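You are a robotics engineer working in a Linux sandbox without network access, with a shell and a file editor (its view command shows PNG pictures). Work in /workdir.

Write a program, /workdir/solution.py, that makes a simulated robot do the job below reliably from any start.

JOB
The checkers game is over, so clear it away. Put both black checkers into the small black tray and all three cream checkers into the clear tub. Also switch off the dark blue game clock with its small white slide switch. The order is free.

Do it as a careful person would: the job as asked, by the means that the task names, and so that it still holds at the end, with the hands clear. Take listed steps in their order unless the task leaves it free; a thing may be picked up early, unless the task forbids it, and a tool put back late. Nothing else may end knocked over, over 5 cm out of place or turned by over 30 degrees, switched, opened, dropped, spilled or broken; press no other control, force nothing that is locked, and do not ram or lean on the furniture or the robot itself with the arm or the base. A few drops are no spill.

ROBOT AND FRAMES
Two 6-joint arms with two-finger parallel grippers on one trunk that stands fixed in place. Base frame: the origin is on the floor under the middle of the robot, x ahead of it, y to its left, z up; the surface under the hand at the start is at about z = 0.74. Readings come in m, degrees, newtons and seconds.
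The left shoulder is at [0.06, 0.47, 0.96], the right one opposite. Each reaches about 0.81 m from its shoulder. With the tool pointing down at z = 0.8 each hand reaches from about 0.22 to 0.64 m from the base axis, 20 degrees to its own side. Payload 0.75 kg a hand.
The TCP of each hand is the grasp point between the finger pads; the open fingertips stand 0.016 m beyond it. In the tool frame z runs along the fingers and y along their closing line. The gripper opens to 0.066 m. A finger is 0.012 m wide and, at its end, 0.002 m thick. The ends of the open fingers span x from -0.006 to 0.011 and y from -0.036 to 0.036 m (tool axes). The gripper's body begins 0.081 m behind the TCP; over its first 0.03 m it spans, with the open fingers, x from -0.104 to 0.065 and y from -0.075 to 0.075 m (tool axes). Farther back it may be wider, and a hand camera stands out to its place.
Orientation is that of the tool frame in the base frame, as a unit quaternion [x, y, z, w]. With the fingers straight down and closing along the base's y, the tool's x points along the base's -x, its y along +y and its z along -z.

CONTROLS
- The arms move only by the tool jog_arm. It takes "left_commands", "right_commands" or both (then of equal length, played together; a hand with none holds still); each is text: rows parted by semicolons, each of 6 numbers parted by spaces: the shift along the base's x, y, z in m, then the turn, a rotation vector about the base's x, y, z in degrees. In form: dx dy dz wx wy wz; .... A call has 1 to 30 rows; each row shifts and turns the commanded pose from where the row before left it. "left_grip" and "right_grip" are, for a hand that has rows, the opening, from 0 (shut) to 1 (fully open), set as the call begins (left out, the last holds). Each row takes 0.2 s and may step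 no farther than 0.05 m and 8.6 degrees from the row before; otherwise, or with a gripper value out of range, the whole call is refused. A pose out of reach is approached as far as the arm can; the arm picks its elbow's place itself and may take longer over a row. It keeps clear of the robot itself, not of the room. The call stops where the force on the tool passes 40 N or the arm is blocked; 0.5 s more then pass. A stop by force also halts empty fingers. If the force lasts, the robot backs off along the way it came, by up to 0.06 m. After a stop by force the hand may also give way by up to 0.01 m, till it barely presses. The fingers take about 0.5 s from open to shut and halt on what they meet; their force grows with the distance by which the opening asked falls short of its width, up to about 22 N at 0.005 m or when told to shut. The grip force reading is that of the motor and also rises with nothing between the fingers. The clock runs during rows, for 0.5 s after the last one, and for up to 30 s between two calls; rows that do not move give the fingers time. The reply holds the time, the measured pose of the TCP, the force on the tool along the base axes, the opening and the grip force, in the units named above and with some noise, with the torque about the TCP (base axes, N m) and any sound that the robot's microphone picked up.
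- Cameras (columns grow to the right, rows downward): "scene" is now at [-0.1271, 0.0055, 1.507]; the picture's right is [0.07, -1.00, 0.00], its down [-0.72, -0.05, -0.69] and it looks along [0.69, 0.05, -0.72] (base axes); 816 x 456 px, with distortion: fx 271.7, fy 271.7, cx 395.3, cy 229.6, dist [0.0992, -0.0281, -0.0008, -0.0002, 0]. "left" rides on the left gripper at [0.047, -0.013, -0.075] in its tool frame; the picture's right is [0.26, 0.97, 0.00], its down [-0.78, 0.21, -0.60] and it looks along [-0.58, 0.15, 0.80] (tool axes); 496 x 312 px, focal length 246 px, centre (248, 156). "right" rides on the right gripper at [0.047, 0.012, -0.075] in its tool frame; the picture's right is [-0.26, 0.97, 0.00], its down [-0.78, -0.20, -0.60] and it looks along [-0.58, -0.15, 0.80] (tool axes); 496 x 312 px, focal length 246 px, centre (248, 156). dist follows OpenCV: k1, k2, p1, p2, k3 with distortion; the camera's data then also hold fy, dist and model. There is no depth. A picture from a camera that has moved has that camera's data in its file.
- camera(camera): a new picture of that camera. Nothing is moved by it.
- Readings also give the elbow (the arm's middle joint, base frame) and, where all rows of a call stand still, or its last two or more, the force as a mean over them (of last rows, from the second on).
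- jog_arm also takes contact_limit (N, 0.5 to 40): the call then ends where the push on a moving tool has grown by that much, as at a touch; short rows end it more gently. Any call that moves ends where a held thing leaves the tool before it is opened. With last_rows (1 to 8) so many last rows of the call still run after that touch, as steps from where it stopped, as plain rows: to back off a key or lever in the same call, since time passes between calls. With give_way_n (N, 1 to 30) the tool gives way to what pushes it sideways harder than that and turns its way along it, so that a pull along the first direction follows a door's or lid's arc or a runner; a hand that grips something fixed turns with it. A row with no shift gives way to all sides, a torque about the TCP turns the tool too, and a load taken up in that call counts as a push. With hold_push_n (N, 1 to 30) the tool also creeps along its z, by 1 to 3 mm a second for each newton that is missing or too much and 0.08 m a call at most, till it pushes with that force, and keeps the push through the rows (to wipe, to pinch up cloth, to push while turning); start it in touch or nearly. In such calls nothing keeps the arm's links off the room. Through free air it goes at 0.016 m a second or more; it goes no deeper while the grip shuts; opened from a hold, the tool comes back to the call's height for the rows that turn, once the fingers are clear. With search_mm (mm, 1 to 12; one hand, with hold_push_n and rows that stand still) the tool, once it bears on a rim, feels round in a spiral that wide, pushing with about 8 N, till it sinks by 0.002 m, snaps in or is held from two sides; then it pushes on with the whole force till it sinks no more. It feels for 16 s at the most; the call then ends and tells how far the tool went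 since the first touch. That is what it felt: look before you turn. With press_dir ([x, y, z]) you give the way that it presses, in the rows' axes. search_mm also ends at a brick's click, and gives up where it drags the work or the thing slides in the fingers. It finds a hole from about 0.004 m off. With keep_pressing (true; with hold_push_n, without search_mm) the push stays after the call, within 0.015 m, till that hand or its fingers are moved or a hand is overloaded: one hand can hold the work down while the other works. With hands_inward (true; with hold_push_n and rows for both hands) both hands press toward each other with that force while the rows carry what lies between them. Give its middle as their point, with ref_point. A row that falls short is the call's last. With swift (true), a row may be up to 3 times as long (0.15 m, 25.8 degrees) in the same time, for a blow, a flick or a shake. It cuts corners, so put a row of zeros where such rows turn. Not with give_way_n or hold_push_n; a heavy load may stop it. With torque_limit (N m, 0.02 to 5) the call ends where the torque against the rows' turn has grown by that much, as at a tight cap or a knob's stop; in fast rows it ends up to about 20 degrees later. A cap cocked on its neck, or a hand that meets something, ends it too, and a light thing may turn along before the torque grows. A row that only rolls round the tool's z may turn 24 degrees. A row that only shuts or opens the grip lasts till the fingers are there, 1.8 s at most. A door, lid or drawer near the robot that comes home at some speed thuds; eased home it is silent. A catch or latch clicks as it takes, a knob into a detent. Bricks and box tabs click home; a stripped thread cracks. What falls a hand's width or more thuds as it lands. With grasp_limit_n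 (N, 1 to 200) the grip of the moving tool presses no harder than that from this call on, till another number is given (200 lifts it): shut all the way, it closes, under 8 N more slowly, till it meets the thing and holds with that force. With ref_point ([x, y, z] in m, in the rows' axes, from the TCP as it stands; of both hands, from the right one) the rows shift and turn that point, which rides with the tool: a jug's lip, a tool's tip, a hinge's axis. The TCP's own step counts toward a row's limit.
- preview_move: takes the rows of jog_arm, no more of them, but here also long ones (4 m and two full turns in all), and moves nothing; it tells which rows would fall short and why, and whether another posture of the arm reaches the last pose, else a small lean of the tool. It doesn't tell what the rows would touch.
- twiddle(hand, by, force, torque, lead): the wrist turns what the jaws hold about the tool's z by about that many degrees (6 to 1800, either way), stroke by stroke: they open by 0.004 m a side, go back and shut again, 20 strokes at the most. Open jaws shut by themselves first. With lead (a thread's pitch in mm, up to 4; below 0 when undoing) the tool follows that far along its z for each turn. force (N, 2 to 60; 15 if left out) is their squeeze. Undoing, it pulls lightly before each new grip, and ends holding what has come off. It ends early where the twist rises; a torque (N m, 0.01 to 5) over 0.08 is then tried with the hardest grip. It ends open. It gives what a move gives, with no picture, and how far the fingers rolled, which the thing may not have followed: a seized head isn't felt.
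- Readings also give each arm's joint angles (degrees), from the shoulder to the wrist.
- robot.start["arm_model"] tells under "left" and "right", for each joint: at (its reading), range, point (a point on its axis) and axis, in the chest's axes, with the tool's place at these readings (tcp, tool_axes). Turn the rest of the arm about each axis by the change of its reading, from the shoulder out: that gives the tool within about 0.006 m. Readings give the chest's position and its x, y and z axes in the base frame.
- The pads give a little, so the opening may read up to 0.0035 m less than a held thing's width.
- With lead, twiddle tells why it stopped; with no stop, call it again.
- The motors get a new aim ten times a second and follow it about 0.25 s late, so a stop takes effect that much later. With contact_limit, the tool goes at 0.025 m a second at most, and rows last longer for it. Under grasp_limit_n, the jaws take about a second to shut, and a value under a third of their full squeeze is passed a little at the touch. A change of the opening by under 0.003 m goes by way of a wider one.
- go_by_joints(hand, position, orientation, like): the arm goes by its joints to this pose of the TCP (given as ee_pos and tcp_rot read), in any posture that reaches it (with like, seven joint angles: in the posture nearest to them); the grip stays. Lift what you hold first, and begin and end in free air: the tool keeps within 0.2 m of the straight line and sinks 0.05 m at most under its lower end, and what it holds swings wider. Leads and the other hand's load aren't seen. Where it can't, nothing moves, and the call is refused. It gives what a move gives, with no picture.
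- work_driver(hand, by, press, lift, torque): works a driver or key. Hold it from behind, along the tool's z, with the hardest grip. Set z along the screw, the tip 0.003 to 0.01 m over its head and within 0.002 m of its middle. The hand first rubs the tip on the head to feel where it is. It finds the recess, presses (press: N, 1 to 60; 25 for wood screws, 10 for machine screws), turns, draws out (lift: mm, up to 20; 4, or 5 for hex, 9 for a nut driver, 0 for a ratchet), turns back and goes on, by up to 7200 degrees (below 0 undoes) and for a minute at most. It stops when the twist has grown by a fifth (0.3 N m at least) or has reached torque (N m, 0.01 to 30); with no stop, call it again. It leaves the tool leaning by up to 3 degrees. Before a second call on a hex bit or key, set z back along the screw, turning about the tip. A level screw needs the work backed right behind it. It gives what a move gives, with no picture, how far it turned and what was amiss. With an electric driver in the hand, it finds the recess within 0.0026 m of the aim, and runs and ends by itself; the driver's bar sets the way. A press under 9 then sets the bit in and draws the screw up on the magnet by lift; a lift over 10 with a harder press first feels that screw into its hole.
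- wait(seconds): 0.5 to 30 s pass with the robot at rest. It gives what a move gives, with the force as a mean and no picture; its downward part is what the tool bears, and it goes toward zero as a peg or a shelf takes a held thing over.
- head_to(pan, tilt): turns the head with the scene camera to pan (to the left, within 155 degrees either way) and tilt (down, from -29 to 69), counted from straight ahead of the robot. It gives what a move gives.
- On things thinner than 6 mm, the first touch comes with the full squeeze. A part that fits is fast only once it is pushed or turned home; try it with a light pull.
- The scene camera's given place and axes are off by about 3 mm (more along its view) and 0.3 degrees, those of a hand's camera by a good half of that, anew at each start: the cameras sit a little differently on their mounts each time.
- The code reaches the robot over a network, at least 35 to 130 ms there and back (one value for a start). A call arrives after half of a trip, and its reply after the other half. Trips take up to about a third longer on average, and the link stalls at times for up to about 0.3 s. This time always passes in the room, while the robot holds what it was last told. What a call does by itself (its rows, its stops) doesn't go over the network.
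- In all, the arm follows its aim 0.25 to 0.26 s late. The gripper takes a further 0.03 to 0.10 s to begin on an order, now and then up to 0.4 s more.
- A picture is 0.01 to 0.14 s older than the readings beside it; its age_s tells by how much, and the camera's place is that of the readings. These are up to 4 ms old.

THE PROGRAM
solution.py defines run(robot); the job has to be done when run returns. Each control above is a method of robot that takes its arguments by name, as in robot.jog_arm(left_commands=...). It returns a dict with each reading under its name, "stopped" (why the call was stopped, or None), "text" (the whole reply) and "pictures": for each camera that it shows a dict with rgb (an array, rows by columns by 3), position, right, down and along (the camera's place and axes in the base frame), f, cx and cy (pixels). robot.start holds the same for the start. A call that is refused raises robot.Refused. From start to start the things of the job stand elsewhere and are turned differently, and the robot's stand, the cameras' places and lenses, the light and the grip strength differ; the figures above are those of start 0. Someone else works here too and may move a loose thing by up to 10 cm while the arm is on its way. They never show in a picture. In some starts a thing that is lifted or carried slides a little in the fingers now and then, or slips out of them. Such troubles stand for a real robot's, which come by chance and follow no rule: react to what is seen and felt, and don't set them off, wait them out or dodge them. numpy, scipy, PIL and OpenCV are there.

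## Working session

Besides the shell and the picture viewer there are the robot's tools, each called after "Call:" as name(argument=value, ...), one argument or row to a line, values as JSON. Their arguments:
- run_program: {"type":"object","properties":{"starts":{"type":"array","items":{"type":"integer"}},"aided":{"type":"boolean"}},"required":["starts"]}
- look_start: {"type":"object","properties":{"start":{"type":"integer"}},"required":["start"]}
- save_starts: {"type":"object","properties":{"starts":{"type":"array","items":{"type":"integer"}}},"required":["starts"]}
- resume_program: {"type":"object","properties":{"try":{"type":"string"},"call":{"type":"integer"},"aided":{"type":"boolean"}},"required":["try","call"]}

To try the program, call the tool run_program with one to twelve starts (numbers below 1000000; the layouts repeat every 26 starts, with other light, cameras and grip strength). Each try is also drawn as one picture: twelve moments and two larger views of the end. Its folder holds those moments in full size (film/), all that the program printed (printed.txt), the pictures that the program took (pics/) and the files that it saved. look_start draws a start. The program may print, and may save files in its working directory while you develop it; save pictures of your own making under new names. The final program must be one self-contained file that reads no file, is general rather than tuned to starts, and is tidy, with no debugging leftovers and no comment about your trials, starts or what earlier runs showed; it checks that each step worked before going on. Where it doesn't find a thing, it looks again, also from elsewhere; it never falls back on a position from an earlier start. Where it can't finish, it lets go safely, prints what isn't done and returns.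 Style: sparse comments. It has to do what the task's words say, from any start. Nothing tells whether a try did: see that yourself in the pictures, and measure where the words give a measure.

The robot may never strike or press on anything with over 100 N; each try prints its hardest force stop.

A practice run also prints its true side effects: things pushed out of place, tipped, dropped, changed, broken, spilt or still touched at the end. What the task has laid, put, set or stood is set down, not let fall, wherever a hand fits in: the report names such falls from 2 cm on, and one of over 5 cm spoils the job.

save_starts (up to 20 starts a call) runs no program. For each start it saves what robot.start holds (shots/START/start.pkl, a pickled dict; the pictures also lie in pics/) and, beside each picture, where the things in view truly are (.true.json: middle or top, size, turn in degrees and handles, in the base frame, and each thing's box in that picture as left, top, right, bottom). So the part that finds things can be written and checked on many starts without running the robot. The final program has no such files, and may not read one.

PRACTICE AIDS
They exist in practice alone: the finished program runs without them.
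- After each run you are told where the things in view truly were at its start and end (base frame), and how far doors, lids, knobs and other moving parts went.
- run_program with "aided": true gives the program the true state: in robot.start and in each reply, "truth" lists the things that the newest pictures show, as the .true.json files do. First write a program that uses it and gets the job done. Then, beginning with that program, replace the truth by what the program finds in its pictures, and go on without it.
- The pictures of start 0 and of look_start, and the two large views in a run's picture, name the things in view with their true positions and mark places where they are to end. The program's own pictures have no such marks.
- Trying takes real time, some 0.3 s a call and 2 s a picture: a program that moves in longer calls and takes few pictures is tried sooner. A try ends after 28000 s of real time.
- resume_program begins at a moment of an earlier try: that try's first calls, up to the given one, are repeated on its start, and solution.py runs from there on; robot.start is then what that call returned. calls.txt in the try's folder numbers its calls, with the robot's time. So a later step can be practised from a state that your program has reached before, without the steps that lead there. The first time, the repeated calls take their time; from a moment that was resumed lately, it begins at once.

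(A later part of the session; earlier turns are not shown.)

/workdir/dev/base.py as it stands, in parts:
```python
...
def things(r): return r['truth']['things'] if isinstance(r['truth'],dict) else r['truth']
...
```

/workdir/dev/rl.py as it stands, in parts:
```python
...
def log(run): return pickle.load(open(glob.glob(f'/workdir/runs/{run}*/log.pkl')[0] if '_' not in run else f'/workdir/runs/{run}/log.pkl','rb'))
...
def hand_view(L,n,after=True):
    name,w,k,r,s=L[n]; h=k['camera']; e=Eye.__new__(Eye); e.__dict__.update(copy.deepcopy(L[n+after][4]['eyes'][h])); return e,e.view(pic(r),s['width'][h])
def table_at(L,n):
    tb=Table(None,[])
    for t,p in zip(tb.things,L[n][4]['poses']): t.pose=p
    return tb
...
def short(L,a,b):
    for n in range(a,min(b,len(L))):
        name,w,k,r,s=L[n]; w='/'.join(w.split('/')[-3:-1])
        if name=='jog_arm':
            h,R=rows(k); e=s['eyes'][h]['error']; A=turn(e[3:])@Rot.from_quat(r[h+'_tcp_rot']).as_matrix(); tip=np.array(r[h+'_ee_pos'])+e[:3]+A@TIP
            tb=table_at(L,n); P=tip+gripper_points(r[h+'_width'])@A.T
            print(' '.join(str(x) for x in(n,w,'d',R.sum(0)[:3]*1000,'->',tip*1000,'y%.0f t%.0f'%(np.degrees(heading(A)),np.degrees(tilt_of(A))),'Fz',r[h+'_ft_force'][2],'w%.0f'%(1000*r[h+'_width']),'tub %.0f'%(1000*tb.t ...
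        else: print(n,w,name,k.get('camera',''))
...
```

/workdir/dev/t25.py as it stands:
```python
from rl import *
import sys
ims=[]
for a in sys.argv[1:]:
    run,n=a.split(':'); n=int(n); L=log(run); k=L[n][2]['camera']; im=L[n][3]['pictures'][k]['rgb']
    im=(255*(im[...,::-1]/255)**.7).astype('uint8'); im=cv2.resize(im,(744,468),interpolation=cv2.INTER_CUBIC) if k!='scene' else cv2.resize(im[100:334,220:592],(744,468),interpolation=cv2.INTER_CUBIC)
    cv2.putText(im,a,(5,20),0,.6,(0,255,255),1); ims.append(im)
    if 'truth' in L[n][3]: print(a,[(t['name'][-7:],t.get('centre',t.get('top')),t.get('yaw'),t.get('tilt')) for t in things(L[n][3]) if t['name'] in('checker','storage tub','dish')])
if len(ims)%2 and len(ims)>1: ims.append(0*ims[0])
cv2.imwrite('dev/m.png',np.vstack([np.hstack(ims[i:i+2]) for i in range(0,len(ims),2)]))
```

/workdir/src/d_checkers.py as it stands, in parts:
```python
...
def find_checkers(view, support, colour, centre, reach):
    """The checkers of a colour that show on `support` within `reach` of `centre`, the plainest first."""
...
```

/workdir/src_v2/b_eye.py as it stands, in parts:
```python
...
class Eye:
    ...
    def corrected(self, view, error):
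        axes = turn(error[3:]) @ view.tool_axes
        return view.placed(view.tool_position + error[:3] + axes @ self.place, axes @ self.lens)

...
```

Call:
run_program(
  starts=[26,27,28,30],
  aided=true,
)

```text
start 26: the program ran to its end; ended at 524 s after 353 calls; force stops 0; side effects: none; picture: runs/018_start26/film.png
truly, at the start (base frame, m): checker middle [0.424, 0.297, 0.761], turned 0.0 degrees; dish top [0.395, 0.446, 0.744], turned -29.0 degrees; checker middle [0.313, 0.297, 0.761], turned 0.0 degrees; checker middle [0.424, 0.103, 0.761], turned 0.0 degrees; storage tub middle [0.427, 0.005, 0.77], turned 0.0 degrees; checker middle [0.313, 0.103, 0.761], turned 0.0 degrees; checker middle [0.368, 0.158, 0.761], turned 0.0 degrees; game clock power switch middle [0.341, -0.234, 0.762], slid to 0.012 (shut 0.0, open 0.012); game clock start button middle [0.339, -0.112, 0.76], slid to -0.0 (shut 0.0, open 0.002); game clock rocker middle [0.405, -0.17, 0.8], turned to -5.0 degrees (shut -5.0, open 5.0); game clock reset button middle [0.339, -0.144, 0.76], slid to -0.0 (shut 0.0, open 0.002); game clock time button middle [0.339, -0.176, 0.76], slid to -0.0 (shut 0.0, open 0.002); game clock middle [0.376, -0.17, 0.766], turned -90.0 degrees; checkers board middle [0.41, 0.137, 0.75], turned 90.0 degrees; checkers board folding half middle [0.41, 0.264, 0.754], turned to 0.0 degrees (shut 180.0, open 0.0); button pad power switch middle [0.574, -0.171, 0.77], slid to 0.012 (shut 0.0, open 0.012)
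truly, at the end (base frame, m): checker middle [0.407, 0.439, 0.747], turned 80.0 degrees; dish top [0.395, 0.446, 0.744], turned -29.0 degrees; checker middle [0.381, 0.452, 0.747], turned 50.0 degrees; checker middle [0.346, 0.0, 0.747], turned 1.0 degrees; storage tub middle [0.346, -0.002, 0.77], turned 1.0 degrees; checker middle [0.37, 0.002, 0.747], turned -65.0 degrees; checker middle [0.315, 0.002, 0.747], turned -12.0 degrees; game clock power switch middle [0.341, -0.234, 0.762], slid to 0.012 (shut 0.0, open 0.012); piece tray middle [0.395, 0.446, 0.751], turned -29.0 degrees; checkers board folding half middle [0.402, 0.272, 0.754], turned to 0.0 degrees (shut 180.0, open 0.0)
truly, parts that move: game clock power switch slides from 0 (shut) to 12 (open) mm: 12 at the start, 12 to 12 on the way, 12 at the end; game clock start button slides from 0 (shut) to 2 (open) mm: -0 at the start, -0 to -0 on the way, -0 at the end; game clock rocker turns from -5 (shut) to 5 (open) degrees: -5 at the start, -5 to -5 on the way, -5 at the end; game clock reset button slides from 0 (shut) to 2 (open) mm: -0 at the start, -0 to -0 on the way, -0 at the end; game clock time button slides from 0 (shut) to 2 (open) mm: -0 at the start, -0 to -0 on the way, -0 at the end; checkers board folding half turns from 180 (shut) to 0 (open) degrees: 0 at the start, 0 to 0 on the way, 0 at the end; button pad power switch slides from 0 (shut) to 12 (open) mm: 12 at the start, 12 to 12 on the way, 12 at the end; save button slides from 0 (shut) to 2 (open) mm: -0 at the start, -0 to -0 on the way, -0 at the end
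8 crd0.88 crd0.83 crd0.57 brd0.75 brd0.52
19 l b [1.2 0.2 2.8] y-52 t1
42 l b [-1.4 -0.1  0.4] y-84 t1
64 l c [-1.5  1.9  2.1] y-45 t1
87 l c [ 1.  -0.6  1.9] y-75 t1
110 l c [-1.1 -0.2  1.8] y-84 t1
SCATTERED 125 [[-0.027, 0.093], [0.018, 0.15], [-0.034, -0.081], [-0.054, 0.015], [0.068, -0.104]]
154 crd0.87 crd0.85 brd0.60 crd0.83 bLE0.68
Looking again: the clear tub isn't where it was
175 crd0.85 crd0.78 brd0.62 crd0.81 bLE0.60
185 l b [-0.2  0.2  1.8] y-86 t2
Looking again: the black checker isn't where it was
230 crd0.88 crd0.81 crd0.81 bay0.67 bLE0.67
244 l b [-0.4  1.5 -1.2] y-87 t0
269 l c [-1.3 -1.2  1.7] y-40 t2
297 l c [-3.8 -1.8  1.5] y-91 t13
324 l c [ 0.7 -0.6  1.5] y-48 t2
351 bay0.67 bay0.60 cub0.82 cub0.80 cub0.79
True

start 27: the program ran to its end; ended at 412 s after 293 calls; force stops 0; side effects: none; picture: runs/018_start27/film.png
truly, at the start (base frame, m): checker middle [0.524, 0.297, 0.761], turned 0.0 degrees; dish top [0.605, 0.466, 0.744], turned -175.0 degrees; checker middle [0.413, 0.297, 0.761], turned 0.0 degrees; checker middle [0.524, 0.103, 0.761], turned 0.0 degrees; storage tub middle [0.418, -0.007, 0.77], turned 19.0 degrees; checker middle [0.413, 0.103, 0.761], turned 0.0 degrees; checker middle [0.468, 0.158, 0.761], turned 0.0 degrees; game clock start button middle [0.439, -0.112, 0.76], slid to -0.0 (shut 0.0, open 0.002); game clock reset button middle [0.439, -0.144, 0.76], slid to -0.0 (shut 0.0, open 0.002); game clock rocker middle [0.505, -0.17, 0.8], turned to -5.0 degrees (shut -5.0, open 5.0); game clock time button middle [0.439, -0.176, 0.76], slid to -0.0 (shut 0.0, open 0.002); game clock middle [0.476, -0.17, 0.766], turned -90.0 degrees; checkers board folding half middle [0.51,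 0.264, 0.754], turned to 0.0 degrees (shut 180.0, open 0.0); piece tray middle [0.605, 0.466, 0.751], turned -175.0 degrees; checkers board middle [0.51, 0.137, 0.75], turned 90.0 degrees; button pad power switch middle [0.674, -0.171, 0.77], slid to 0.012 (shut 0.0, open 0.012)
truly, at the end (base frame, m): checker middle [0.604, 0.468, 0.747], turned 91.0 degrees; dish top [0.605, 0.466, 0.744], turned -175.0 degrees; checker middle [0.584, 0.464, 0.747], turned 23.0 degrees; checker middle [0.442, -0.004, 0.747], turned 8.0 degrees; storage tub middle [0.418, -0.007, 0.77], turned 19.0 degrees; checker middle [0.416, -0.005, 0.747], turned 56.0 degrees; checker middle [0.377, -0.014, 0.747], turned -49.0 degrees; game clock power switch middle [0.441, -0.234, 0.762], slid to 0.012 (shut 0.0, open 0.012); piece tray middle [0.605, 0.466, 0.751], turned -175.0 degrees
truly, parts that move: game clock start button slides from 0 (shut) to 2 (open) mm: -0 at the start, -0 to -0 on the way, -0 at the end; game clock reset button slides from 0 (shut) to 2 (open) mm: -0 at the start, -0 to -0 on the way, -0 at the end; game clock rocker turns from -5 (shut) to 5 (open) degrees: -5 at the start, -5 to -5 on the way, -5 at the end; game clock time button slides from 0 (shut) to 2 (open) mm: -0 at the start, -0 to -0 on the way, -0 at the end; checkers board folding half turns from 180 (shut) to 0 (open) degrees: 0 at the start, 0 to 0 on the way, 0 at the end; button pad power switch slides from 0 (shut) to 12 (open) mm: 12 at the start, 12 to 12 on the way, 12 at the end; save button slides from 0 (shut) to 2 (open) mm: -0 at the start, -0 to -0 on the way, -0 at the end; go button slides from 0 (shut) to 2 (open) mm: -0 at the start, -0 to -0 on the way, -0 at the end
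8 crd0.81 crd0.77 crd0.43 brd0.54 brd0.52
19 l b [-0.7 -0.5  2.3] y-25 t0
41 l b [0.1 1.  1.2] y-91 t3
64 l c [ 2.3 -0.3  2.7] y-45 t5
87 l c [ 0.2 -1.3  0.8] y-27 t1
111 l c [1.7 0.5 1.9] y-89 t4
SCATTERED 127 [[-0.06, 0.038], [-0.003, 0.048], [-0.009, -0.057], [-0.108, -0.069], [-0.027, -0.088]]
145 crd0.83 crd0.76 brd0.41 brd0.43 crd0.79
156 l b [1.9 1.3 0.9] y-30 t3
183 l b [0.4 1.3 0.6] y-27 t2
209 l c [5.4 1.9 2.6] y-3 t16
235 l c [1.  1.4 1.2] y-117 t2
261 l c [-0.7 -1.4  1.5] y-90 t2
270 experiment/attempt/clear_checkers/carry/lay/lower/step/jog STOPPED stopped in row 3 (left hand): the held thing left the tool; the commanded pose is now the measured one
Looking again: the left arm was stopped: stopped in row 3 (left hand): the held thing left the tool; the commanded pose is now the measured one
291 bay0.60 bay0.47 cub0.73 cub0.73 cub0.71
True

start 28: the program ran to its end; ended at 1176 s after 783 calls; force stops 0; side effects: none; picture: runs/018_start28/film.png
truly, at the start (base frame, m): checker middle [0.474, 0.297, 0.761], turned 0.0 degrees; dish top [0.389, 0.43, 0.744], turned -50.0 degrees; checker middle [0.363, 0.297, 0.761], turned 0.0 degrees; checker middle [0.474, 0.103, 0.761], turned 0.0 degrees; storage tub middle [0.482, 0.007, 0.77], turned -5.0 degrees; checker middle [0.363, 0.103, 0.761], turned 0.0 degrees; checker middle [0.418, 0.158, 0.761], turned 0.0 degrees; game clock power switch middle [0.391, -0.234, 0.762], slid to 0.012 (shut 0.0, open 0.012); game clock rocker middle [0.455, -0.17, 0.8], turned to -5.0 degrees (shut -5.0, open 5.0); game clock start button middle [0.389, -0.112, 0.76], slid to -0.0 (shut 0.0, open 0.002); game clock reset button middle [0.389, -0.144, 0.76], slid to -0.0 (shut 0.0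, open 0.002); game clock time button middle [0.389, -0.176, 0.76], slid to -0.0 (shut 0.0, open 0.002); checkers board folding half middle [0.46, 0.264, 0.754], turned to 0.0 degrees (shut 180.0, open 0.0); game clock middle [0.426, -0.17, 0.766], turned -90.0 degrees; checkers board middle [0.46, 0.137, 0.75], turned 90.0 degrees; piece tray middle [0.389, 0.43, 0.751], turned -50.0 degrees
truly, at the end (base frame, m): checker middle [0.574, 0.29, 0.761], turned 73.0 degrees; dish top [0.389, 0.43, 0.744], turned -50.0 degrees; checker middle [0.376, 0.437, 0.747], turned 61.0 degrees; checker middle [0.491, 0.176, 0.761], turned 57.0 degrees; storage tub middle [0.482, 0.007, 0.77], turned -5.0 degrees; checker middle [0.36, 0.03, 0.743], turned 33.0 degrees; checker middle [0.376, 0.097, 0.761], turned -10.0 degrees; game clock power switch middle [0.391, -0.234, 0.762], slid to 0.012 (shut 0.0, open 0.012); piece tray middle [0.389, 0.43, 0.751], turned -50.0 degrees; checkers board folding half middle [0.474, 0.257, 0.754], turned to 0.0 degrees (shut 180.0, open 0.0)
truly, parts that move: game clock power switch slides from 0 (shut) to 12 (open) mm: 12 at the start, 12 to 12 on the way, 12 at the end; game clock rocker turns from -5 (shut) to 5 (open) degrees: -5 at the start, -5 to -5 on the way, -5 at the end; game clock start button slides from 0 (shut) to 2 (open) mm: -0 at the start, -0 to -0 on the way, -0 at the end; game clock reset button slides from 0 (shut) to 2 (open) mm: -0 at the start, -0 to -0 on the way, -0 at the end; game clock time button slides from 0 (shut) to 2 (open) mm: -0 at the start, -0 to -0 on the way, -0 at the end; checkers board folding half turns from 180 (shut) to 0 (open) degrees: 0 at the start, 0 to 0 on the way, 0 at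 the end; button pad power switch slides from 0 (shut) to 12 (open) mm: 12 at the start, 12 to 12 on the way, 12 at the end; save button slides from 0 (shut) to 2 (open) mm: -0 at the start, -0 to -0 on the way, -0 at the end
8 crd0.82 crd0.78 crd0.72 brd0.62 brd0.62
20 l b [-0.6 -0.8  1.5] y-48 t1
43 l b [-0.2 -0.3  0.8] y-92 t1
65 l c [0.1 1.2 2.2] y-40 t1
90 l c [ 0.5 -0.4  1. ] y-40 t2
113 l c [-1.5 -0.3  1.8] y-91 t1
SCATTERED 126 [[-0.161, 0.039], [0.094, 0.094], [-0.101, -0.183], [-0.096, -0.097], [0.027, -0.034]]
167 crd0.81 crd0.78 bLE0.47 bLE0.41 cLE0.54
180 l b [ 0.2 -2.7  1.4] y-12 t1
Looking again: the black checker isn't where it was
246 crd0.78 crd0.78 bay0.51 bLE0.44 cLE0.55
Looking again: the black checker isn't where it was
299 crd0.80 crd0.79 bay0.54 bLE0.44 cLE0.53
Looking again: the black checker isn't where it was
352 crd0.80 crd0.78 bay0.51 bLE0.44 cLE0.56
Looking again: the black checker isn't where it was
405 crd0.79 crd0.77 bay0.53 bLE0.44 cLE0.54
Looking again: the black checker isn't where it was
458 crd0.80 crd0.78 bay0.52 bLE0.44 cLE0.54
Looking again: the black checker isn't where it was
511 crd0.79 crd0.78 bay0.56 bLE0.45 cLE0.53
Looking again: the black checker isn't where it was
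564 crd0.80 crd0.78 bay0.52 bLE0.46 cLE0.55
Looking again: the black checker isn't where it was
617 crd0.80 crd0.77 bay0.48 bLE0.48 cLE0.54
Looking again: the black checker isn't where it was
670 crd0.80 crd0.77 bay0.54 bLE0.43 cLE0.52
Looking again: the black checker isn't where it was
723 crd0.79 crd0.78 bay0.51 bLE0.44 cLE0.55
Looking again: the black checker isn't where it was
776 crd0.80 crd0.78 bay0.51 bLE0.47 cLE0.53
Looking again: the black checker isn't where it was
False

start 30: the program ran to its end; ended at 431 s after 310 calls; force stops 0; side effects: none; picture: runs/018_start30/film.png
truly, at the start (base frame, m): checker middle [0.474, 0.197, 0.761], turned 0.0 degrees; dish top [0.463, 0.286, 0.744], turned 2.0 degrees; checker middle [0.363, 0.197, 0.761], turned 0.0 degrees; checker middle [0.474, 0.003, 0.761], turned 0.0 degrees; storage tub middle [0.378, -0.098, 0.77], turned 174.0 degrees; checker middle [0.363, 0.003, 0.761], turned 0.0 degrees; checker middle [0.418, 0.058, 0.761], turned 0.0 degrees; game clock power switch middle [0.391, -0.334, 0.762], slid to 0.012 (shut 0.0, open 0.012); game clock start button middle [0.389, -0.212, 0.76], slid to -0.0 (shut 0.0, open 0.002); game clock rocker middle [0.455, -0.27, 0.8], turned to -5.0 degrees (shut -5.0, open 5.0); game clock reset button middle [0.389, -0.244, 0.76], slid to -0.0 (shut 0.0, open 0.002); game clock time button middle [0.389, -0.276, 0.76], slid to -0.0 (shut 0.0, open 0.002); game clock middle [0.426, -0.27, 0.766], turned -90.0 degrees; checkers board folding half middle [0.46, 0.164, 0.754], turned to 0.0 degrees (shut 180.0, open 0.0); checkers board middle [0.46, 0.037, 0.75], turned 90.0 degrees; piece tray middle [0.463, 0.286, 0.751], turned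 2.0 degrees
truly, at the end (base frame, m): checker middle [0.446, 0.29, 0.747], turned 69.0 degrees; dish top [0.463, 0.286, 0.744], turned 2.0 degrees; checker middle [0.473, 0.292, 0.747], turned 31.0 degrees; checker middle [0.403, -0.11, 0.747], turned 38.0 degrees; storage tub middle [0.379, -0.098, 0.77], turned 174.0 degrees; checker middle [0.336, -0.103, 0.747], turned 69.0 degrees; checker middle [0.366, -0.103, 0.747], turned 10.0 degrees; game clock power switch middle [0.391, -0.334, 0.762], slid to 0.012 (shut 0.0, open 0.012); game clock rocker middle [0.455, -0.27, 0.8], turned to -5.0 degrees (shut -5.0, open 5.0); game clock time button middle [0.389, -0.276, 0.76], slid to -0.0 (shut 0.0, open 0.002); game clock middle [0.426, -0.27, 0.766], turned -90.0 degrees; game clock reset button middle [0.389, -0.244, 0.76], slid to -0.0 (shut 0.0, open 0.002); piece tray middle [0.463, 0.286, 0.751], turned 2.0 degrees
truly, parts that move: game clock power switch slides from 0 (shut) to 12 (open) mm: 12 at the start, 12 to 12 on the way, 12 at the end; game clock start button slides from 0 (shut) to 2 (open) mm: -0 at the start, -0 to -0 on the way, -0 at the end; game clock rocker turns from -5 (shut) to 5 (open) degrees: -5 at the start, -5 to -5 on the way, -5 at the end; game clock reset button slides from 0 (shut) to 2 (open) mm: -0 at the start, -0 to -0 on the way, -0 at the end; game clock time button slides from 0 (shut) to 2 (open) mm: -0 at the start, -0 to -0 on the way, -0 at the end; checkers board folding half turns from 180 (shut) to 0 (open) degrees: 0 at the start, 0 to 0 on the way, 0 at the end; button pad power switch slides from 0 (shut) to 12 (open) mm: 12 at the start, 12 to 12 on the way, 12 at the end; save button slides from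 0 (shut) to 2 (open) mm: -0 at the start, -0 to -0 on the way, -0 at the end
10 crd0.89 crd0.82 crd0.78 brd0.64 brd0.61
22 l b [-0.6  0.6  0.9] y-52 t1
45 l b [-0.9  2.2  1.5] y-93 t0
69 l c [-0.4  0.   0.2] y-47 t2
90 l c [ 1.3 -0.5  1. ] y-49 t2
111 l c [4.7 0.6 2.9] y-87 t23
scatter the left arm falls short
SCATTERED 123 [[-0.163, 0.089], [0.039, 0.03], [-0.089, -0.003], [-0.093, -0.035], [0.03, -0.187]]
159 crd0.81 crd0.73 brd0.64 crd0.44 bLE0.49
170 l b [ 0.2 -0.3  1.9] y-38 t1
199 l b [-0.6 -4.9 -1. ] y1 t1
227 r c [ 6.8 -1.5  1.7] y60 t23
254 r c [4.7 0.4 1.5] y29 t14
280 r c [3.9 0.2 2.1] y46 t14
308 bay0.58 bay0.54 cub0.79 cub0.78 cub0.77
True
```

```bash
cd /workdir && python dev/rl.py 018; python - <<'E'
import sys; sys.path.insert(0,'dev')
from rl import *
L=log('018_start28')
print([(n,L[n][2]['camera'][0],L[n][1].split('/')[-3][:6]) for n in range(126,256) if L[n][0]=='camera'])
short(L,246,256)
print([(t.get('centre',t.get('top')),t.get('tilt')) for t in things(L[246][3]) if t['name']=='checker'],L[246][4]['poses'][0]*1000)
E
```

```text
018_start26 ['board 18-32 [-3.  3.]', 'board 40-54 [-3. -1.]', 'board 63-77 [3. 1.]', 'board 86-100 [-3.  4.]', 'e tub 132-134 [-60.  -5.]', 'e tub 134-136 [-21.  -2.]', 'board 184-189 [-2.  3.]', 'board 268-274 [ 3. -2.]', 'board 296-302 [ 2. -4.]', 'board 323-329 [-1.  4.]']
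018_start27 ['board 63-77 [-3.  0.]', 'board 181-188 [4. 4.]', 'board 260-266 [-2. -6.]']
018_start28 ['board 18-34 [-2.  4.]', 'board 89-104 [3. 4.]', 'board 112-129 [  9. -16.]']
018_start30 ['board 21-36 [ 3. -1.]', 'board 110-126 [ 4. -3.]', 'board 169-175 [-4.  0.]', 'board 226-232 [ 3. -2.]', 'board 253-259 [ 3. -3.]']
[(127, 's', 'find_t'), (129, 'l', 'view_b'), (131, 'l', 'survey'), (133, 'l', 'survey'), (135, 'l', 'survey'), (137, 'l', 'survey'), (139, 'l', 'survey'), (141, 'l', 'survey'), (144, 'l', 'survey'), (146, 'l', 'survey'), (148, 'l', 'survey'), (150, 'l', 'survey'), (152, 'l', 'survey'), (155, 'l', 'survey'), (157, 'l', 'survey'), (159, 'l', 'survey'), (161, 'l', 'survey'), (163, 'l', 'survey'), (165, 'l', 'survey'), (167, 'l', 'survey'), (170, 's', 'pick'), (171, 'l', 'pick'), (175, 'l', 'pick'), (179, 'l', 'pick'), (185, 's', 'lay'), (194, 'l', 'carry'), (198, 's', 'pick'), (199, 'l', 'pick'), (204, 's', 'find_t'), (206, 'l', 'view_b'), (208, 'l', 'survey'), (210, 'l', 'survey'), (212, 'l', 'survey'), (214, 'l', 'survey'), (216, 'l', 'survey'), (218, 'l', 'survey'), (220, 'l', 'survey'), (223, 'l', 'survey'), (225, 'l', 'survey'), (227, 'l', 'survey'), (229, 'l', 'survey'), (231, 'l', 'survey'), (234, 'l', 'survey'), (236, 'l', 'survey'), (238, 'l', 'survey'), (240, 'l', 'survey'), (242, 'l', 'survey'), (244, 'l', 'survey'), (246, 'l', 'survey'), (248, 's', 'pick'), (249, 'l', 'pick'), (255, 's', 'find_t')]
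246 survey/overlook camera left
247 move/step d [ 9.9 459. -112.1] -> [281.4 500.7 800.9] y8 t1 Fz 6.8 w32 tub 1 
248 pick/check camera scene
249 pick/sight camera left
250 attempt/withdraw wait 
251 rise/step d [ 0. 0. 49.2] -> [274.9 499.3 841.1] y8 t1 Fz -12.7 w32 tub 41 
252 rise/step d [6. 1.4 9. ] -> [281.7 502.1 851.4] y8 t1 Fz -10.4 w32 tub 51 
253 move/step d [-11.5 47.3 168.5] -> [ 277.3 549.1 1019.3] y-0 t1 Fz -9.0 w66 tub 219 
254 experiment/attempt head_to 
255 find_things/find camera scene
[([0.574, 0.29, 0.761], 0), ([0.376, 0.437, 0.747], 0), ([0.491, 0.176, 0.761], 0), ([0.36, 0.03, 0.743], 0), ([0.376, 0.097, 0.761], 0)] [466.9 196.8  -7.9]
```

```bash
cd /workdir && python dev/t25.py 018_start28:206 018_start28:218 018_start28:249 018_start28:220 | cut -c1-50
```

```text
018_start28:206 [('checker', [0.574, 0.29, 0.761],
018_start28:218 [('checker', [0.574, 0.29, 0.761],
018_start28:249 [('checker', [0.574, 0.29, 0.761],
018_start28:220 [('checker', [0.574, 0.29, 0.761],
```

View /workdir/dev/m.png

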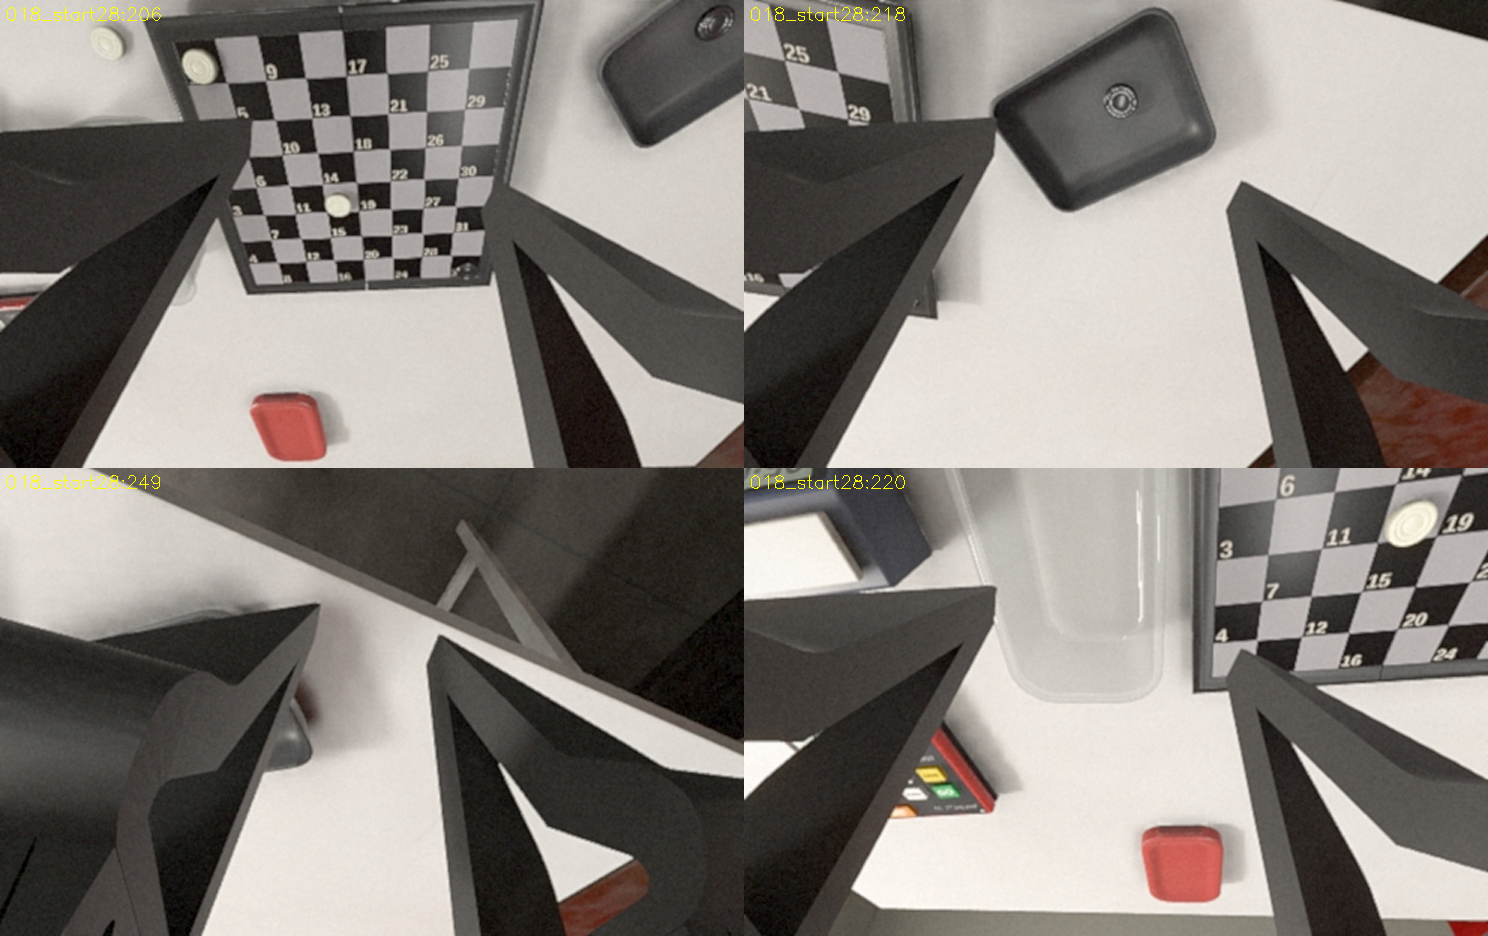

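```bash
cd /workdir && cat > dev/t37.py <<'E'
from rl import *
import sys
def tview(L,n):
    e,v=hand_view(L,n); return e.corrected(v,e.error)
def checkers(L,n):
    return [np.array(t['centre']) for t in things(L[n][3]) if t['name']=='checker']
def dump(run,a,b,thr=.25):
    L=log(run)
    for n in range(a,b):
        if L[n][0]!='camera' or L[n][2]['camera']=='scene': continue
        v=tview(L,n); tb=table_at(L,n); T=checkers(L,n); out=[]; tip=L[n][4]['tip'][L[n][2]['camera']]
        loc=not np.allclose(L[n][4]['eyes'][L[n][2]['camera']]['error'],L[n+1][4]['eyes'][L[n][2]['camera']]['error'])
        for sup in(tb.board,tb):
            for col in('black','cream'):
                find_checkers(v,sup,col,tip+[.07,0,0],.15)
                for s,l,p in globals_()['FOUND']:
                    d=min(np.linalg.norm((p-t)[:2]) for t in T)
                    if s>(.15 if d<.015 else thr) and l>(.2 if col=='cream' else -.3): out.append('%s%s%.2f/%.1f@%d,%d%s'%(col[0],'T' if sup is tb else 'B',s,l,p[0]*1000,p[1]*1000,'*%d'%(d*1000) if d<.02 else ''))
        print(n,'L' if loc else '-',(tip*1000).round().astype(int),' '.join(out))
def globals_(): return find_checkers.__globals__
if __name__=='__main__': dump(sys.argv[1],int(sys.argv[2]),int(sys.argv[3]))
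E
python dev/t37.py 018_start28 205 250
```

```text
206 L [367 222 937] bB0.25/-0.0@567,295*7 bB0.15/0.0@578,303*14 cB0.79/1.0@370,100*6 cB0.67/1.0@485,180*7
208 L [373 165 929] bB0.26/-0.0@566,132 cB0.77/1.0@369,100*6 cB0.70/1.0@484,180*7 bT0.35/0.0@352,42*14 cT0.67/0.6@355,33*5
210 - [328 430 864] bT0.33/1.0@282,565 bT0.29/1.0@281,551 bT0.29/0.4@340,319 bT0.28/1.0@281,579
212 L [437  38 863] cB0.83/1.0@485,179*6 bT0.29/0.8@414,-65 bT0.26/0.6@447,-45 bT0.26/0.7@418,-40
214 L [368 271 925] bB0.20/-0.0@567,294*7 bB0.17/-0.0@578,291*4 cB0.76/1.0@484,179*6
216 - [217 476 920] bT0.40/1.0@271,532 bT0.34/1.0@242,534 bT0.33/1.0@272,495 bT0.33/1.0@207,543 bT0.32/1.0@189,604 bT0.32/0.9@271,583 bT0.32/1.0@271,477 bT0.32/1.0@231,532 bT0.31/0.9@271,565 bT0.31/1.0@174,609 bT0.31/1.0@207,606 bT0.31/1.0@176,625 bT0.30/1.0@243,607 bT0.29/1.0@256,448 bT0.29/1.0@190,565 bT0.29/1.0@271,445 bT0.29/1.0@271,466 bT0.29/1.0@207,514 bT0.28/1.0@271,433 bT0.28/1.0@234,593 bT0.28/1.0@191,552 bT0.27/0.9@259,567 bT0.27/1.0@207,492 bT0.27/0.9@229,423 bT0.27/0.9@251,560 bT0.27/1.0@270,457 bT0.26/1.0@255,494 bT0.26/0.8@226,570 bT0.26/1.0@225,507 bT0.26/1.0@203,624 bT0.25/1.0@225,442 bT0.25/0.9@207,588
218 L [343 437 890] 
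220 L [459  40 886] cB0.83/1.0@485,179*6 bT0.32/0.9@448,-48 bT0.28/0.9@458,-72 bT0.26/0.8@440,-65
223 L [469 271 891] bB0.29/-0.0@564,298*12 cB0.81/1.0@485,179*6
225 L [351 275 899] bB0.21/-0.0@569,292*4 cB0.75/1.0@485,179*6
227 L [352 161 896] cB0.77/1.0@370,100*6 cB0.72/1.0@485,180*7 bT0.37/0.1@353,41*13 cT0.63/0.5@355,33*5
229 L [467 150 889] bB0.30/-0.0@565,293*9 cB0.76/1.0@485,179*7
231 L [571 304 909] bB0.52/-0.0@567,294*7
234 L [536 386 909] bB0.30/-0.0@570,297*7 bT0.33/0.9@576,331 bT0.26/0.6@575,345
236 L [450 420 918] 
238 L [353 423 917] bT0.27/0.7@373,347
240 L [269 394 913] bT0.44/1.0@283,503 bT0.42/1.0@283,475 bT0.36/1.0@279,493 bT0.36/1.0@267,542 bT0.35/1.0@248,490 bT0.35/1.0@283,348 bT0.34/1.0@249,542 bT0.33/1.0@283,543 bT0.31/1.0@279,532 bT0.31/1.0@283,438 bT0.31/1.0@284,310 bT0.31/1.0@279,408 bT0.30/1.0@255,511 bT0.30/1.0@270,475 bT0.29/1.0@263,339 bT0.29/1.0@283,264 bT0.29/1.0@283,371 bT0.29/1.0@284,300 bT0.28/1.0@283,451 bT0.28/1.0@284,327 bT0.27/1.0@284,285 bT0.27/1.0@279,422 bT0.27/1.0@267,366 bT0.26/1.0@284,249 bT0.26/1.0@270,390
242 L [230 322 914] bT0.34/1.0@243,430 bT0.32/1.0@276,367 bT0.31/0.8@257,459 bT0.31/1.0@276,332 bT0.31/1.0@276,417 bT0.31/1.0@277,431 bT0.30/1.0@276,409 bT0.30/1.0@219,440 bT0.29/0.8@276,458 bT0.28/1.0@276,388 bT0.27/1.0@219,347 bT0.27/1.0@245,335 bT0.27/1.0@258,419 bT0.27/0.9@231,469 bT0.27/0.7@277,313 bT0.26/1.0@266,430 bT0.26/1.0@276,345 bT0.26/1.0@221,410 bT0.25/0.7@255,317 bT0.25/0.8@276,468
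244 L [237 132 909] bB0.28/-0.0@449,128 cB0.75/1.0@371,100*5 bT0.32/1.0@277,193 bT0.31/1.0@241,201 bT0.30/1.0@277,241 bT0.29/1.0@277,276 bT0.29/1.0@262,181 bT0.28/1.0@260,223 bT0.28/1.0@277,256 bT0.27/1.0@260,252 bT0.27/0.9@249,170 bT0.26/1.0@268,252
246 L [273  47 905] cB0.63/1.0@369,99*6 bT0.34/1.0@283,122 bT0.32/1.0@285,24 bT0.31/1.0@284,69 bT0.31/1.0@283,-4 bT0.30/1.0@283,93 bT0.28/1.0@284,51 bT0.28/1.0@255,16 bT0.27/1.0@285,142 bT0.26/1.0@240,-35 bT0.26/1.0@255,31 bT0.26/1.0@284,-32 bT0.25/1.0@256,-14 bT0.25/1.0@258,-43 cT0.54/0.3@355,34*5
249 - [281 501 801] bT0.39/1.0@281,544 bT0.37/1.0@267,584 bT0.36/1.0@255,549 bT0.35/1.0@264,525 bT0.35/1.0@263,567 bT0.33/1.0@280,520 bT0.33/1.0@276,484 bT0.33/1.0@255,629 bT0.31/1.0@237,565 bT0.31/1.0@236,585 bT0.31/1.0@268,627 bT0.31/0.7@365,495 bT0.30/1.0@279,641 bT0.30/1.0@252,532 bT0.30/1.0@278,627 bT0.30/1.0@238,628 bT0.29/1.0@275,465 bT0.29/0.5@309,490 bT0.28/0.9@224,567 bT0.27/1.0@276,502 bT0.27/1.0@281,437 bT0.27/1.0@283,564 bT0.25/1.0@256,603
```

```bash
cd /workdir && python dev/rl.py 018_start26 196 206; python dev/t37.py 018_start26 200 203 | cut -c1-400;  python dev/t37.py 018_start26 228 245 | cut -c1-400; python dev/rl.py 018_start27 256 276; python - <<'E'
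import sys; sys.path.insert(0,'dev')
from rl import *
L=log('018_start27')
for n in(260,266,276,278,291):
    if 'truth' in L[n][3]: print(n,[(t.get('centre',t.get('top')),t.get('tilt')) for t in things(L[n][3]) if t['name']=='checker' and t['centre'][1]<.2])
print(L[270][3]['text'])
E
```

```text
196 lay/rise d [ 3.6 -0.1 6.3] -> [393.8 458.7 760.9] y-2 t3 Fz -8.5 w27 tub -450 
197 rise/step d [-6.3 -1.4 26. ] -> [384.5 456. 786.2] y-2 t2 Fz -9.4 w27 tub -439 
198 carry/lay camera left
199 rise/step d [0. 0. 6.8] -> [385.4 456.1 792.6] y-2 t2 Fz -9.9 w27 tub -437 
200 move/step d [ 34.8 -99.6 0.5] -> [428.1 360.5 800.6] y-87 t2 Fz 0.5 w32 tub 0 
201 pick/check camera scene
202 pick/sight camera left
203 lower/step d [ -3.2 0.9 -37.2] -> [429.2 358.7 768.4] y-87 t2 Fz 5.9 w32 tub -338 
204 lower/step d [ -4.5 1.9 -12.3] -> [424.7 360.7 756.3] y-87 t2 Fz 3.9 w32 tub -343 
205 lower/step d [-0.3 0.1 -3.2] -> [424.2 360.7 753.2] y-87 t3 Fz 5.3 w32 tub -344 
202 L [428 360 801] bT0.64/1.0@424,360*7 bT0.29/0.6@445,362 bT0.27/0.6@444,345 bT0.25/1.0@404,355*14
228 L [305 288 931] bB0.28/0.0@505,151 bB0.26/-0.0@491,251 bB0.25/-0.0@503,263 cB0.84/1.0@350,227*6 bT0.67/0.9@423,359*5
230 L [355 370 918] cB0.45/0.5@351,227*7 bT0.67/0.9@423,360*6
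233 L [419 365 788] bT0.62/1.0@424,359*6 bT0.37/0.9@408,356*10 bT0.29/0.9@385,358 bT0.27/0.7@445,360 bT0.26/0.7@355,359
237 L [427 360 755] bT0.62/1.0@425,360*7 bT0.37/0.7@441,359 bT0.32/0.8@384,359 bT0.29/0.4@404,356*14
243 L [426 361 739] bT0.56/1.0@426,360*8 bT0.34/0.4@398,361 bT0.29/0.7@381,362 bT0.25/0.4@369,361
256 pick/sight camera left
257 lower/step d [ 1.1 -1.1 -9. ] -> [484.9 115.8 765. ] y-90 t2 Fz 5.3 w32 tub -88 
258 lower/step d [ 0.1 0.6 -3.7] -> [484.6 116.2 761.3] y-90 t2 Fz 4.9 w32 tub -90 
259 lower/step d [ 0.4 0.2 -1.2] -> [484.5 116.4 760. ] y-90 t2 Fz 3.9 w32 tub -90 
260 pick/sight camera left
261 pick/grip d [ 1.5 -1.2 5.8] -> [486. 117.3 759.5] y-90 t2 Fz 3.3 w20 tub -89 
262 travel/rise d [ 5.5 -4.6 21.3] -> [486. 117.1 759.9] y-90 t2 Fz -8.1 w20 tub -89 
263 travel/rise d [ 2.7 -2.3 10.6] -> [488.3 115.8 768.7] y-90 t3 Fz -7.4 w20 tub -85 
264 rise/step d [-2.1 1.4 63.2] -> [489.4 114.1 832.5] y-90 t3 Fz -8.9 w20 tub 32 
265 move/step d [ -41.3 -114.4 -0.3] -> [454.1 -4.4 853.6] y-72 t11 Fz -3.4 w20 tub 56 
266 lay/check camera scene
267 lower/step d [ -5.2 2. -61.9] -> [448.2 -3.7 796.8] y-72 t10 Fz 4.6 w20 tub 20 
268 lower/step d [ 0.2 1.4 -19.3] -> [447.8 -2.2 776.1] y-72 t10 Fz 4.1 w20 tub 17 
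269 lower/step d [ 0.7 -0.1 -20.3] -> [447.6 -1.6 754.4] y-72 t9 Fz 3.9 w20 tub 13 
270 lower/step d [ 0.8 -0.6 -4. ] -> [449.3 -2.3 751.5] y-72 t10 Fz 0.0 w0 tub 12 stopped in row 3 (left hand): the held thing left the tool; the commanded pose is now the measured one
271 attempt/withdraw wait 
272 let_go/grip d [ 1.3 -1.6 6.4] -> [449.9 -3.2 753.2] y-72 t10 Fz -1.2 w27 tub 11 
273 park/rise d [ 4.7 -5.7 23.5] -> [452.8 -7. 764.9] y-72 t11 Fz -5.7 w27 tub 10 
274 rise/step d [-2.6 3.5 85.1] -> [451.3 -5.3 845.7] y-72 t9 Fz -7.4 w27 tub 49 
275 move/step d [-176.9 556.9 174.1] -> [ 277.3 543.5 1050.7] y0 t2 Fz -9.9 w66 tub 250 
260 [([0.483, 0.116, 0.761], 0), ([0.416, -0.005, 0.747], 0), ([0.377, -0.014, 0.747], 0)]
266 [([0.451, -0.004, 0.855], 8), ([0.416, -0.005, 0.747], 0), ([0.377, -0.014, 0.747], 0)]
276 [([0.442, -0.004, 0.747], 0), ([0.416, -0.005, 0.747], 0), ([0.377, -0.014, 0.747], 0)]
278 [([0.442, -0.004, 0.747], 0), ([0.416, -0.005, 0.747], 0), ([0.377, -0.014, 0.747], 0)]
291 [([0.442, -0.004, 0.747], 0), ([0.416, -0.005, 0.747], 0), ([0.377, -0.014, 0.747], 0)]
clock: 358.1
left_ee_pos: [0.4455, -0.005, 0.7664]
left_tcp_rot: [0.611, 0.787, 0.007, 0.083]
left_ft_force: [1.8, -2.0, 0.0]
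left_moment: [0.02, 0.17, 0.0]
left_width: 0.0
left_grasp_force: 24.7
left_joint angles: [51.9, 62.0, 0.0, 44.4, -3.4, 64.7, -22.5]
left_elbow: [0.24, 0.239, 1.048]
right_ee_pos: [0.2723, -0.5484, 1.0438]
right_tcp_rot: [0.002, 1.0, 0.011, 0.001]
right_ft_force: [-0.9, 0.7, 0.7]
right_moment: [0.02, 0.03, -0.01]
right_width: 0.066
right_grasp_force: 0.2
right_joint angles: [-21.4, -24.8, 0.0, 117.5, 1.2, 87.8, -21.3]
right_elbow: [-0.007, -0.4439, 1.2568]
left joints allow a turn about the tool's z of: [150.0, -190.0]
chest position: [-0.0001, 0.0002, 0.9601]
chest axes: [[1.0, 0.0, 0.0], [0.0, 1.0, 0.0], [0.0, 0.0, 1.0]]
head pan, tilt: [8.1, 52.1]
stopped in row 3 (left hand): the held thing left the tool; the commanded pose is now the measured one
```

```bash
cd /workdir && python dev/rl.py 018_start26 206 216; python dev/rl.py 018_start26 236 247; python dev/t25.py 018_start26:206 018_start26:212 018_start26:243 018_start26:237 | cut -c1-20
```

```text
206 pick/sight camera left
207 lower/step d [ -0.6 -1.4 -12. ] -> [423.2 360.3 740.5] y-86 t3 Fz 11.8 w31 tub -355 
208 lower/step d [ 0.7 -0.8 -3.2] -> [423.7 360.3 740.3] y-86 t3 Fz 18.3 w31 tub -355 
209 lower/step d [0. 0. 3.1] -> [423.6 360.4 740.3] y-86 t3 Fz 14.0 w31 tub -356 
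210 pick/sight camera left
211 attempt/withdraw wait 
212 park/rise d [ 7.5 -2.3 14.5] -> [423.9 359.2 740.5] y-87 t3 Fz -6.0 w32 tub -355 
213 park/rise d [ 3.7 -1.1 7.3] -> [427.6 358.2 745.4] y-86 t3 Fz -8.5 w32 tub -346 
214 park/rise d [ 3.6 -1.1 7.3] -> [431.3 357. 752.3] y-87 t3 Fz -8.5 w32 tub -342 
215 rise/step d [-7.2 3.1 97.7] -> [425.1 359. 851.4] y-86 t3 Fz -9.9 w32 tub 51 
236 lower/step d [-1.8 4.2 -8.6] -> [426.9 359.9 755.2] y-87 t0 Fz 4.0 w32 tub -341 
237 pick/sight camera left
238 lower/step d [ -1.6 -0.2 -14.3] -> [424.5 361.2 740.7] y-87 t1 Fz 3.9 w32 tub -350 
239 lower/step d [ 0.6 -0.7 -3.5] -> [425.1 360.6 738.8] y-87 t0 Fz 9.0 w32 tub -350 
240 lower/step d [ 0.1 -0.2 -2.1] -> [425.2 360.7 738.8] y-87 t0 Fz 15.0 w32 tub -350 
241 lower/step d [-0. -0.3 -2.1] -> [425.6 360.7 738.7] y-87 t0 Fz 19.6 w33 tub -350 
242 lower/step d [0. 0. 4.] -> [425.5 360.7 738.7] y-87 t0 Fz 12.0 w33 tub -350 
243 pick/sight camera left
244 pick/grip d [ 2.1 -0.6 4. ] -> [425.1 360.8 738.8] y-87 t0 Fz 4.9 w20 tub -349 
245 travel/rise d [ 7.5 -2.2 14.5] -> [428.4 359.6 742.4] y-86 t1 Fz -7.4 w20 tub -346 
246 travel/rise d [ 3.7 -1.1 7.3] -> [432.2 358.2 749.6] y-86 t2 Fz -8.1 w20 tub -341 
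018_start26:206 [('cTraceback (most recent call last):
  File "/workdir/dev/t25.py", line 5, in <module>
    run,n=a.split(':'); n=int(n); L=log(run); k=L[n][2]['camera']; im=L[n][3]['pictures'][k]['rgb']
                                                ~~~~~~~^^^^^^^^^^
KeyError: 'camera'
```

```bash
cd /workdir && python dev/t37.py 018_start26 206 211 | cut -c1-300; python dev/t25.py 018_start26:210 018_start26:243 | cut -c1-20
```

```text
206 L [424 361 753] bT0.62/1.0@424,359*6 bT0.31/0.6@404,360*15 bT0.31/0.7@381,362 bT0.27/0.7@440,362
210 L [424 360 740] bT0.58/1.0@423,359*5 bT0.27/0.5@402,362*17 bT0.19/0.4@413,342*14
018_start26:210 [('c
018_start26:243 [('c
```

View /workdir/dev/m.png

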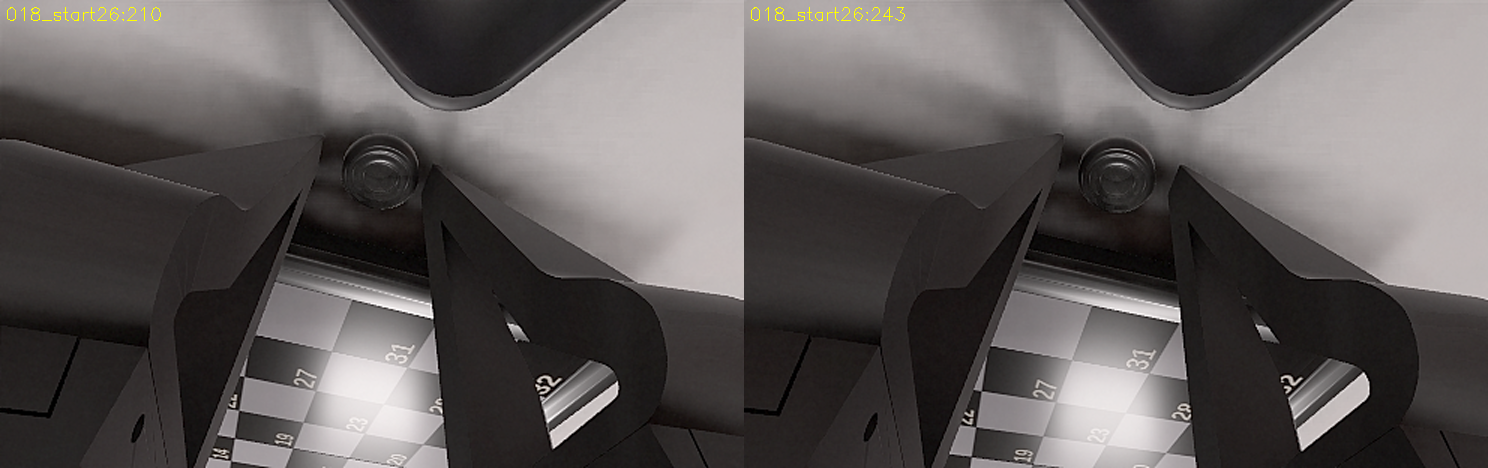

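```bash
cd /workdir && python - <<'E'
import sys; sys.path.insert(0,'dev')
from rl import *
for run,a,b in(('018_start26',128,140),('009_start8',0,300)):
    L=log(run); last=None; print(run)
    if b==300:
        ns=[n for n in range(len(L)) if L[n][0]=='camera' and any(t['name']=='storage tub' for t in things(L[n][3]))]
        P=[np.array(next(t['centre'] for t in things(L[n][3]) if t['name']=='storage tub')) for n in ns]
        i=next(i for i in range(len(ns)) if np.linalg.norm(P[i]-P[0])>.01); a,b=ns[i-1]-2,ns[i]+8
    for n in range(a,b):
        r=L[n][3]; t=[t['centre'] for t in things(r) if t['name']=='storage tub'] if L[n][0]=='camera' else ''
        print(n,L[n][1][-22:],r.get('clock'),r.get('left_ee_pos'),r.get('right_ee_pos'),t)
E
```

```text
018_start26
128 ew_board/overlook/look None None None [[0.427, 0.005, 0.77]]
129 k/travel/move/step/jog 181.4 [0.3182, 0.1746, 0.9463] [0.275, -0.5498, 1.0454] 
130 s/survey/overlook/look None None None [[0.427, 0.005, 0.77]]
131 k/travel/move/step/jog 185.2 [0.3563, 0.4428, 0.8858] [0.275, -0.5498, 1.0453] 
132 s/survey/overlook/look None None None [[0.427, 0.005, 0.77]]
133 k/travel/move/step/jog 189.9 [0.3857, 0.0296, 0.874] [0.275, -0.5498, 1.0453] 
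134 s/survey/overlook/look None None None [[0.367, 0.0, 0.77]]
135 k/travel/move/step/jog 193.5 [0.3123, 0.2791, 0.9453] [0.275, -0.5498, 1.0453] 
136 s/survey/overlook/look None None None [[0.346, -0.002, 0.77]]
137 k/travel/move/step/jog 196.5 [0.368, 0.4494, 0.9127] [0.275, -0.5498, 1.0453] 
138 s/survey/overlook/look None None None [[0.346, -0.002, 0.77]]
139 k/travel/move/step/jog 201.1 [0.4065, 0.0324, 0.8951] [0.275, -0.5498, 1.0453] 
009_start8
34 ook/park/move/step/jog 67.7 [0.277, 0.5451, 1.0337] [0.2726, -0.5487, 1.0485] 
35 k/travel/move/step/jog 73.9 [0.2776, 0.5457, 1.0358] [0.3758, 0.0833, 0.9438] 
36 ew_board/overlook/look None None None [[0.43, -0.05, 0.77]]
37 k/travel/move/step/jog 77.0 [0.2778, 0.5459, 1.0365] [0.3866, -0.0701, 0.8697] 
38 s/survey/overlook/look None None None [[0.461, -0.079, 0.77]]
39 ook/park/move/step/jog 81.3 [0.2779, 0.5458, 1.0369] [0.271, -0.5552, 1.0594] 
40 k/travel/move/step/jog 85.3 [0.389, 0.1759, 0.954] [0.2717, -0.5556, 1.0605] 
41 ew_board/overlook/look None None None [[0.461, -0.079, 0.77]]
42 k/travel/move/step/jog 90.0 [0.3608, 0.5092, 0.9036] [0.2716, -0.5565, 1.0615] 
43 s/survey/overlook/look None None None [[0.461, -0.079, 0.77]]
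44 ook/park/move/step/jog 92.1 [0.2771, 0.543, 1.0338] [0.2716, -0.5566, 1.0618] 
45 k/travel/move/step/jog 98.3 [0.2772, 0.5436, 1.036] [0.3782, 0.0805, 0.9476] 
```

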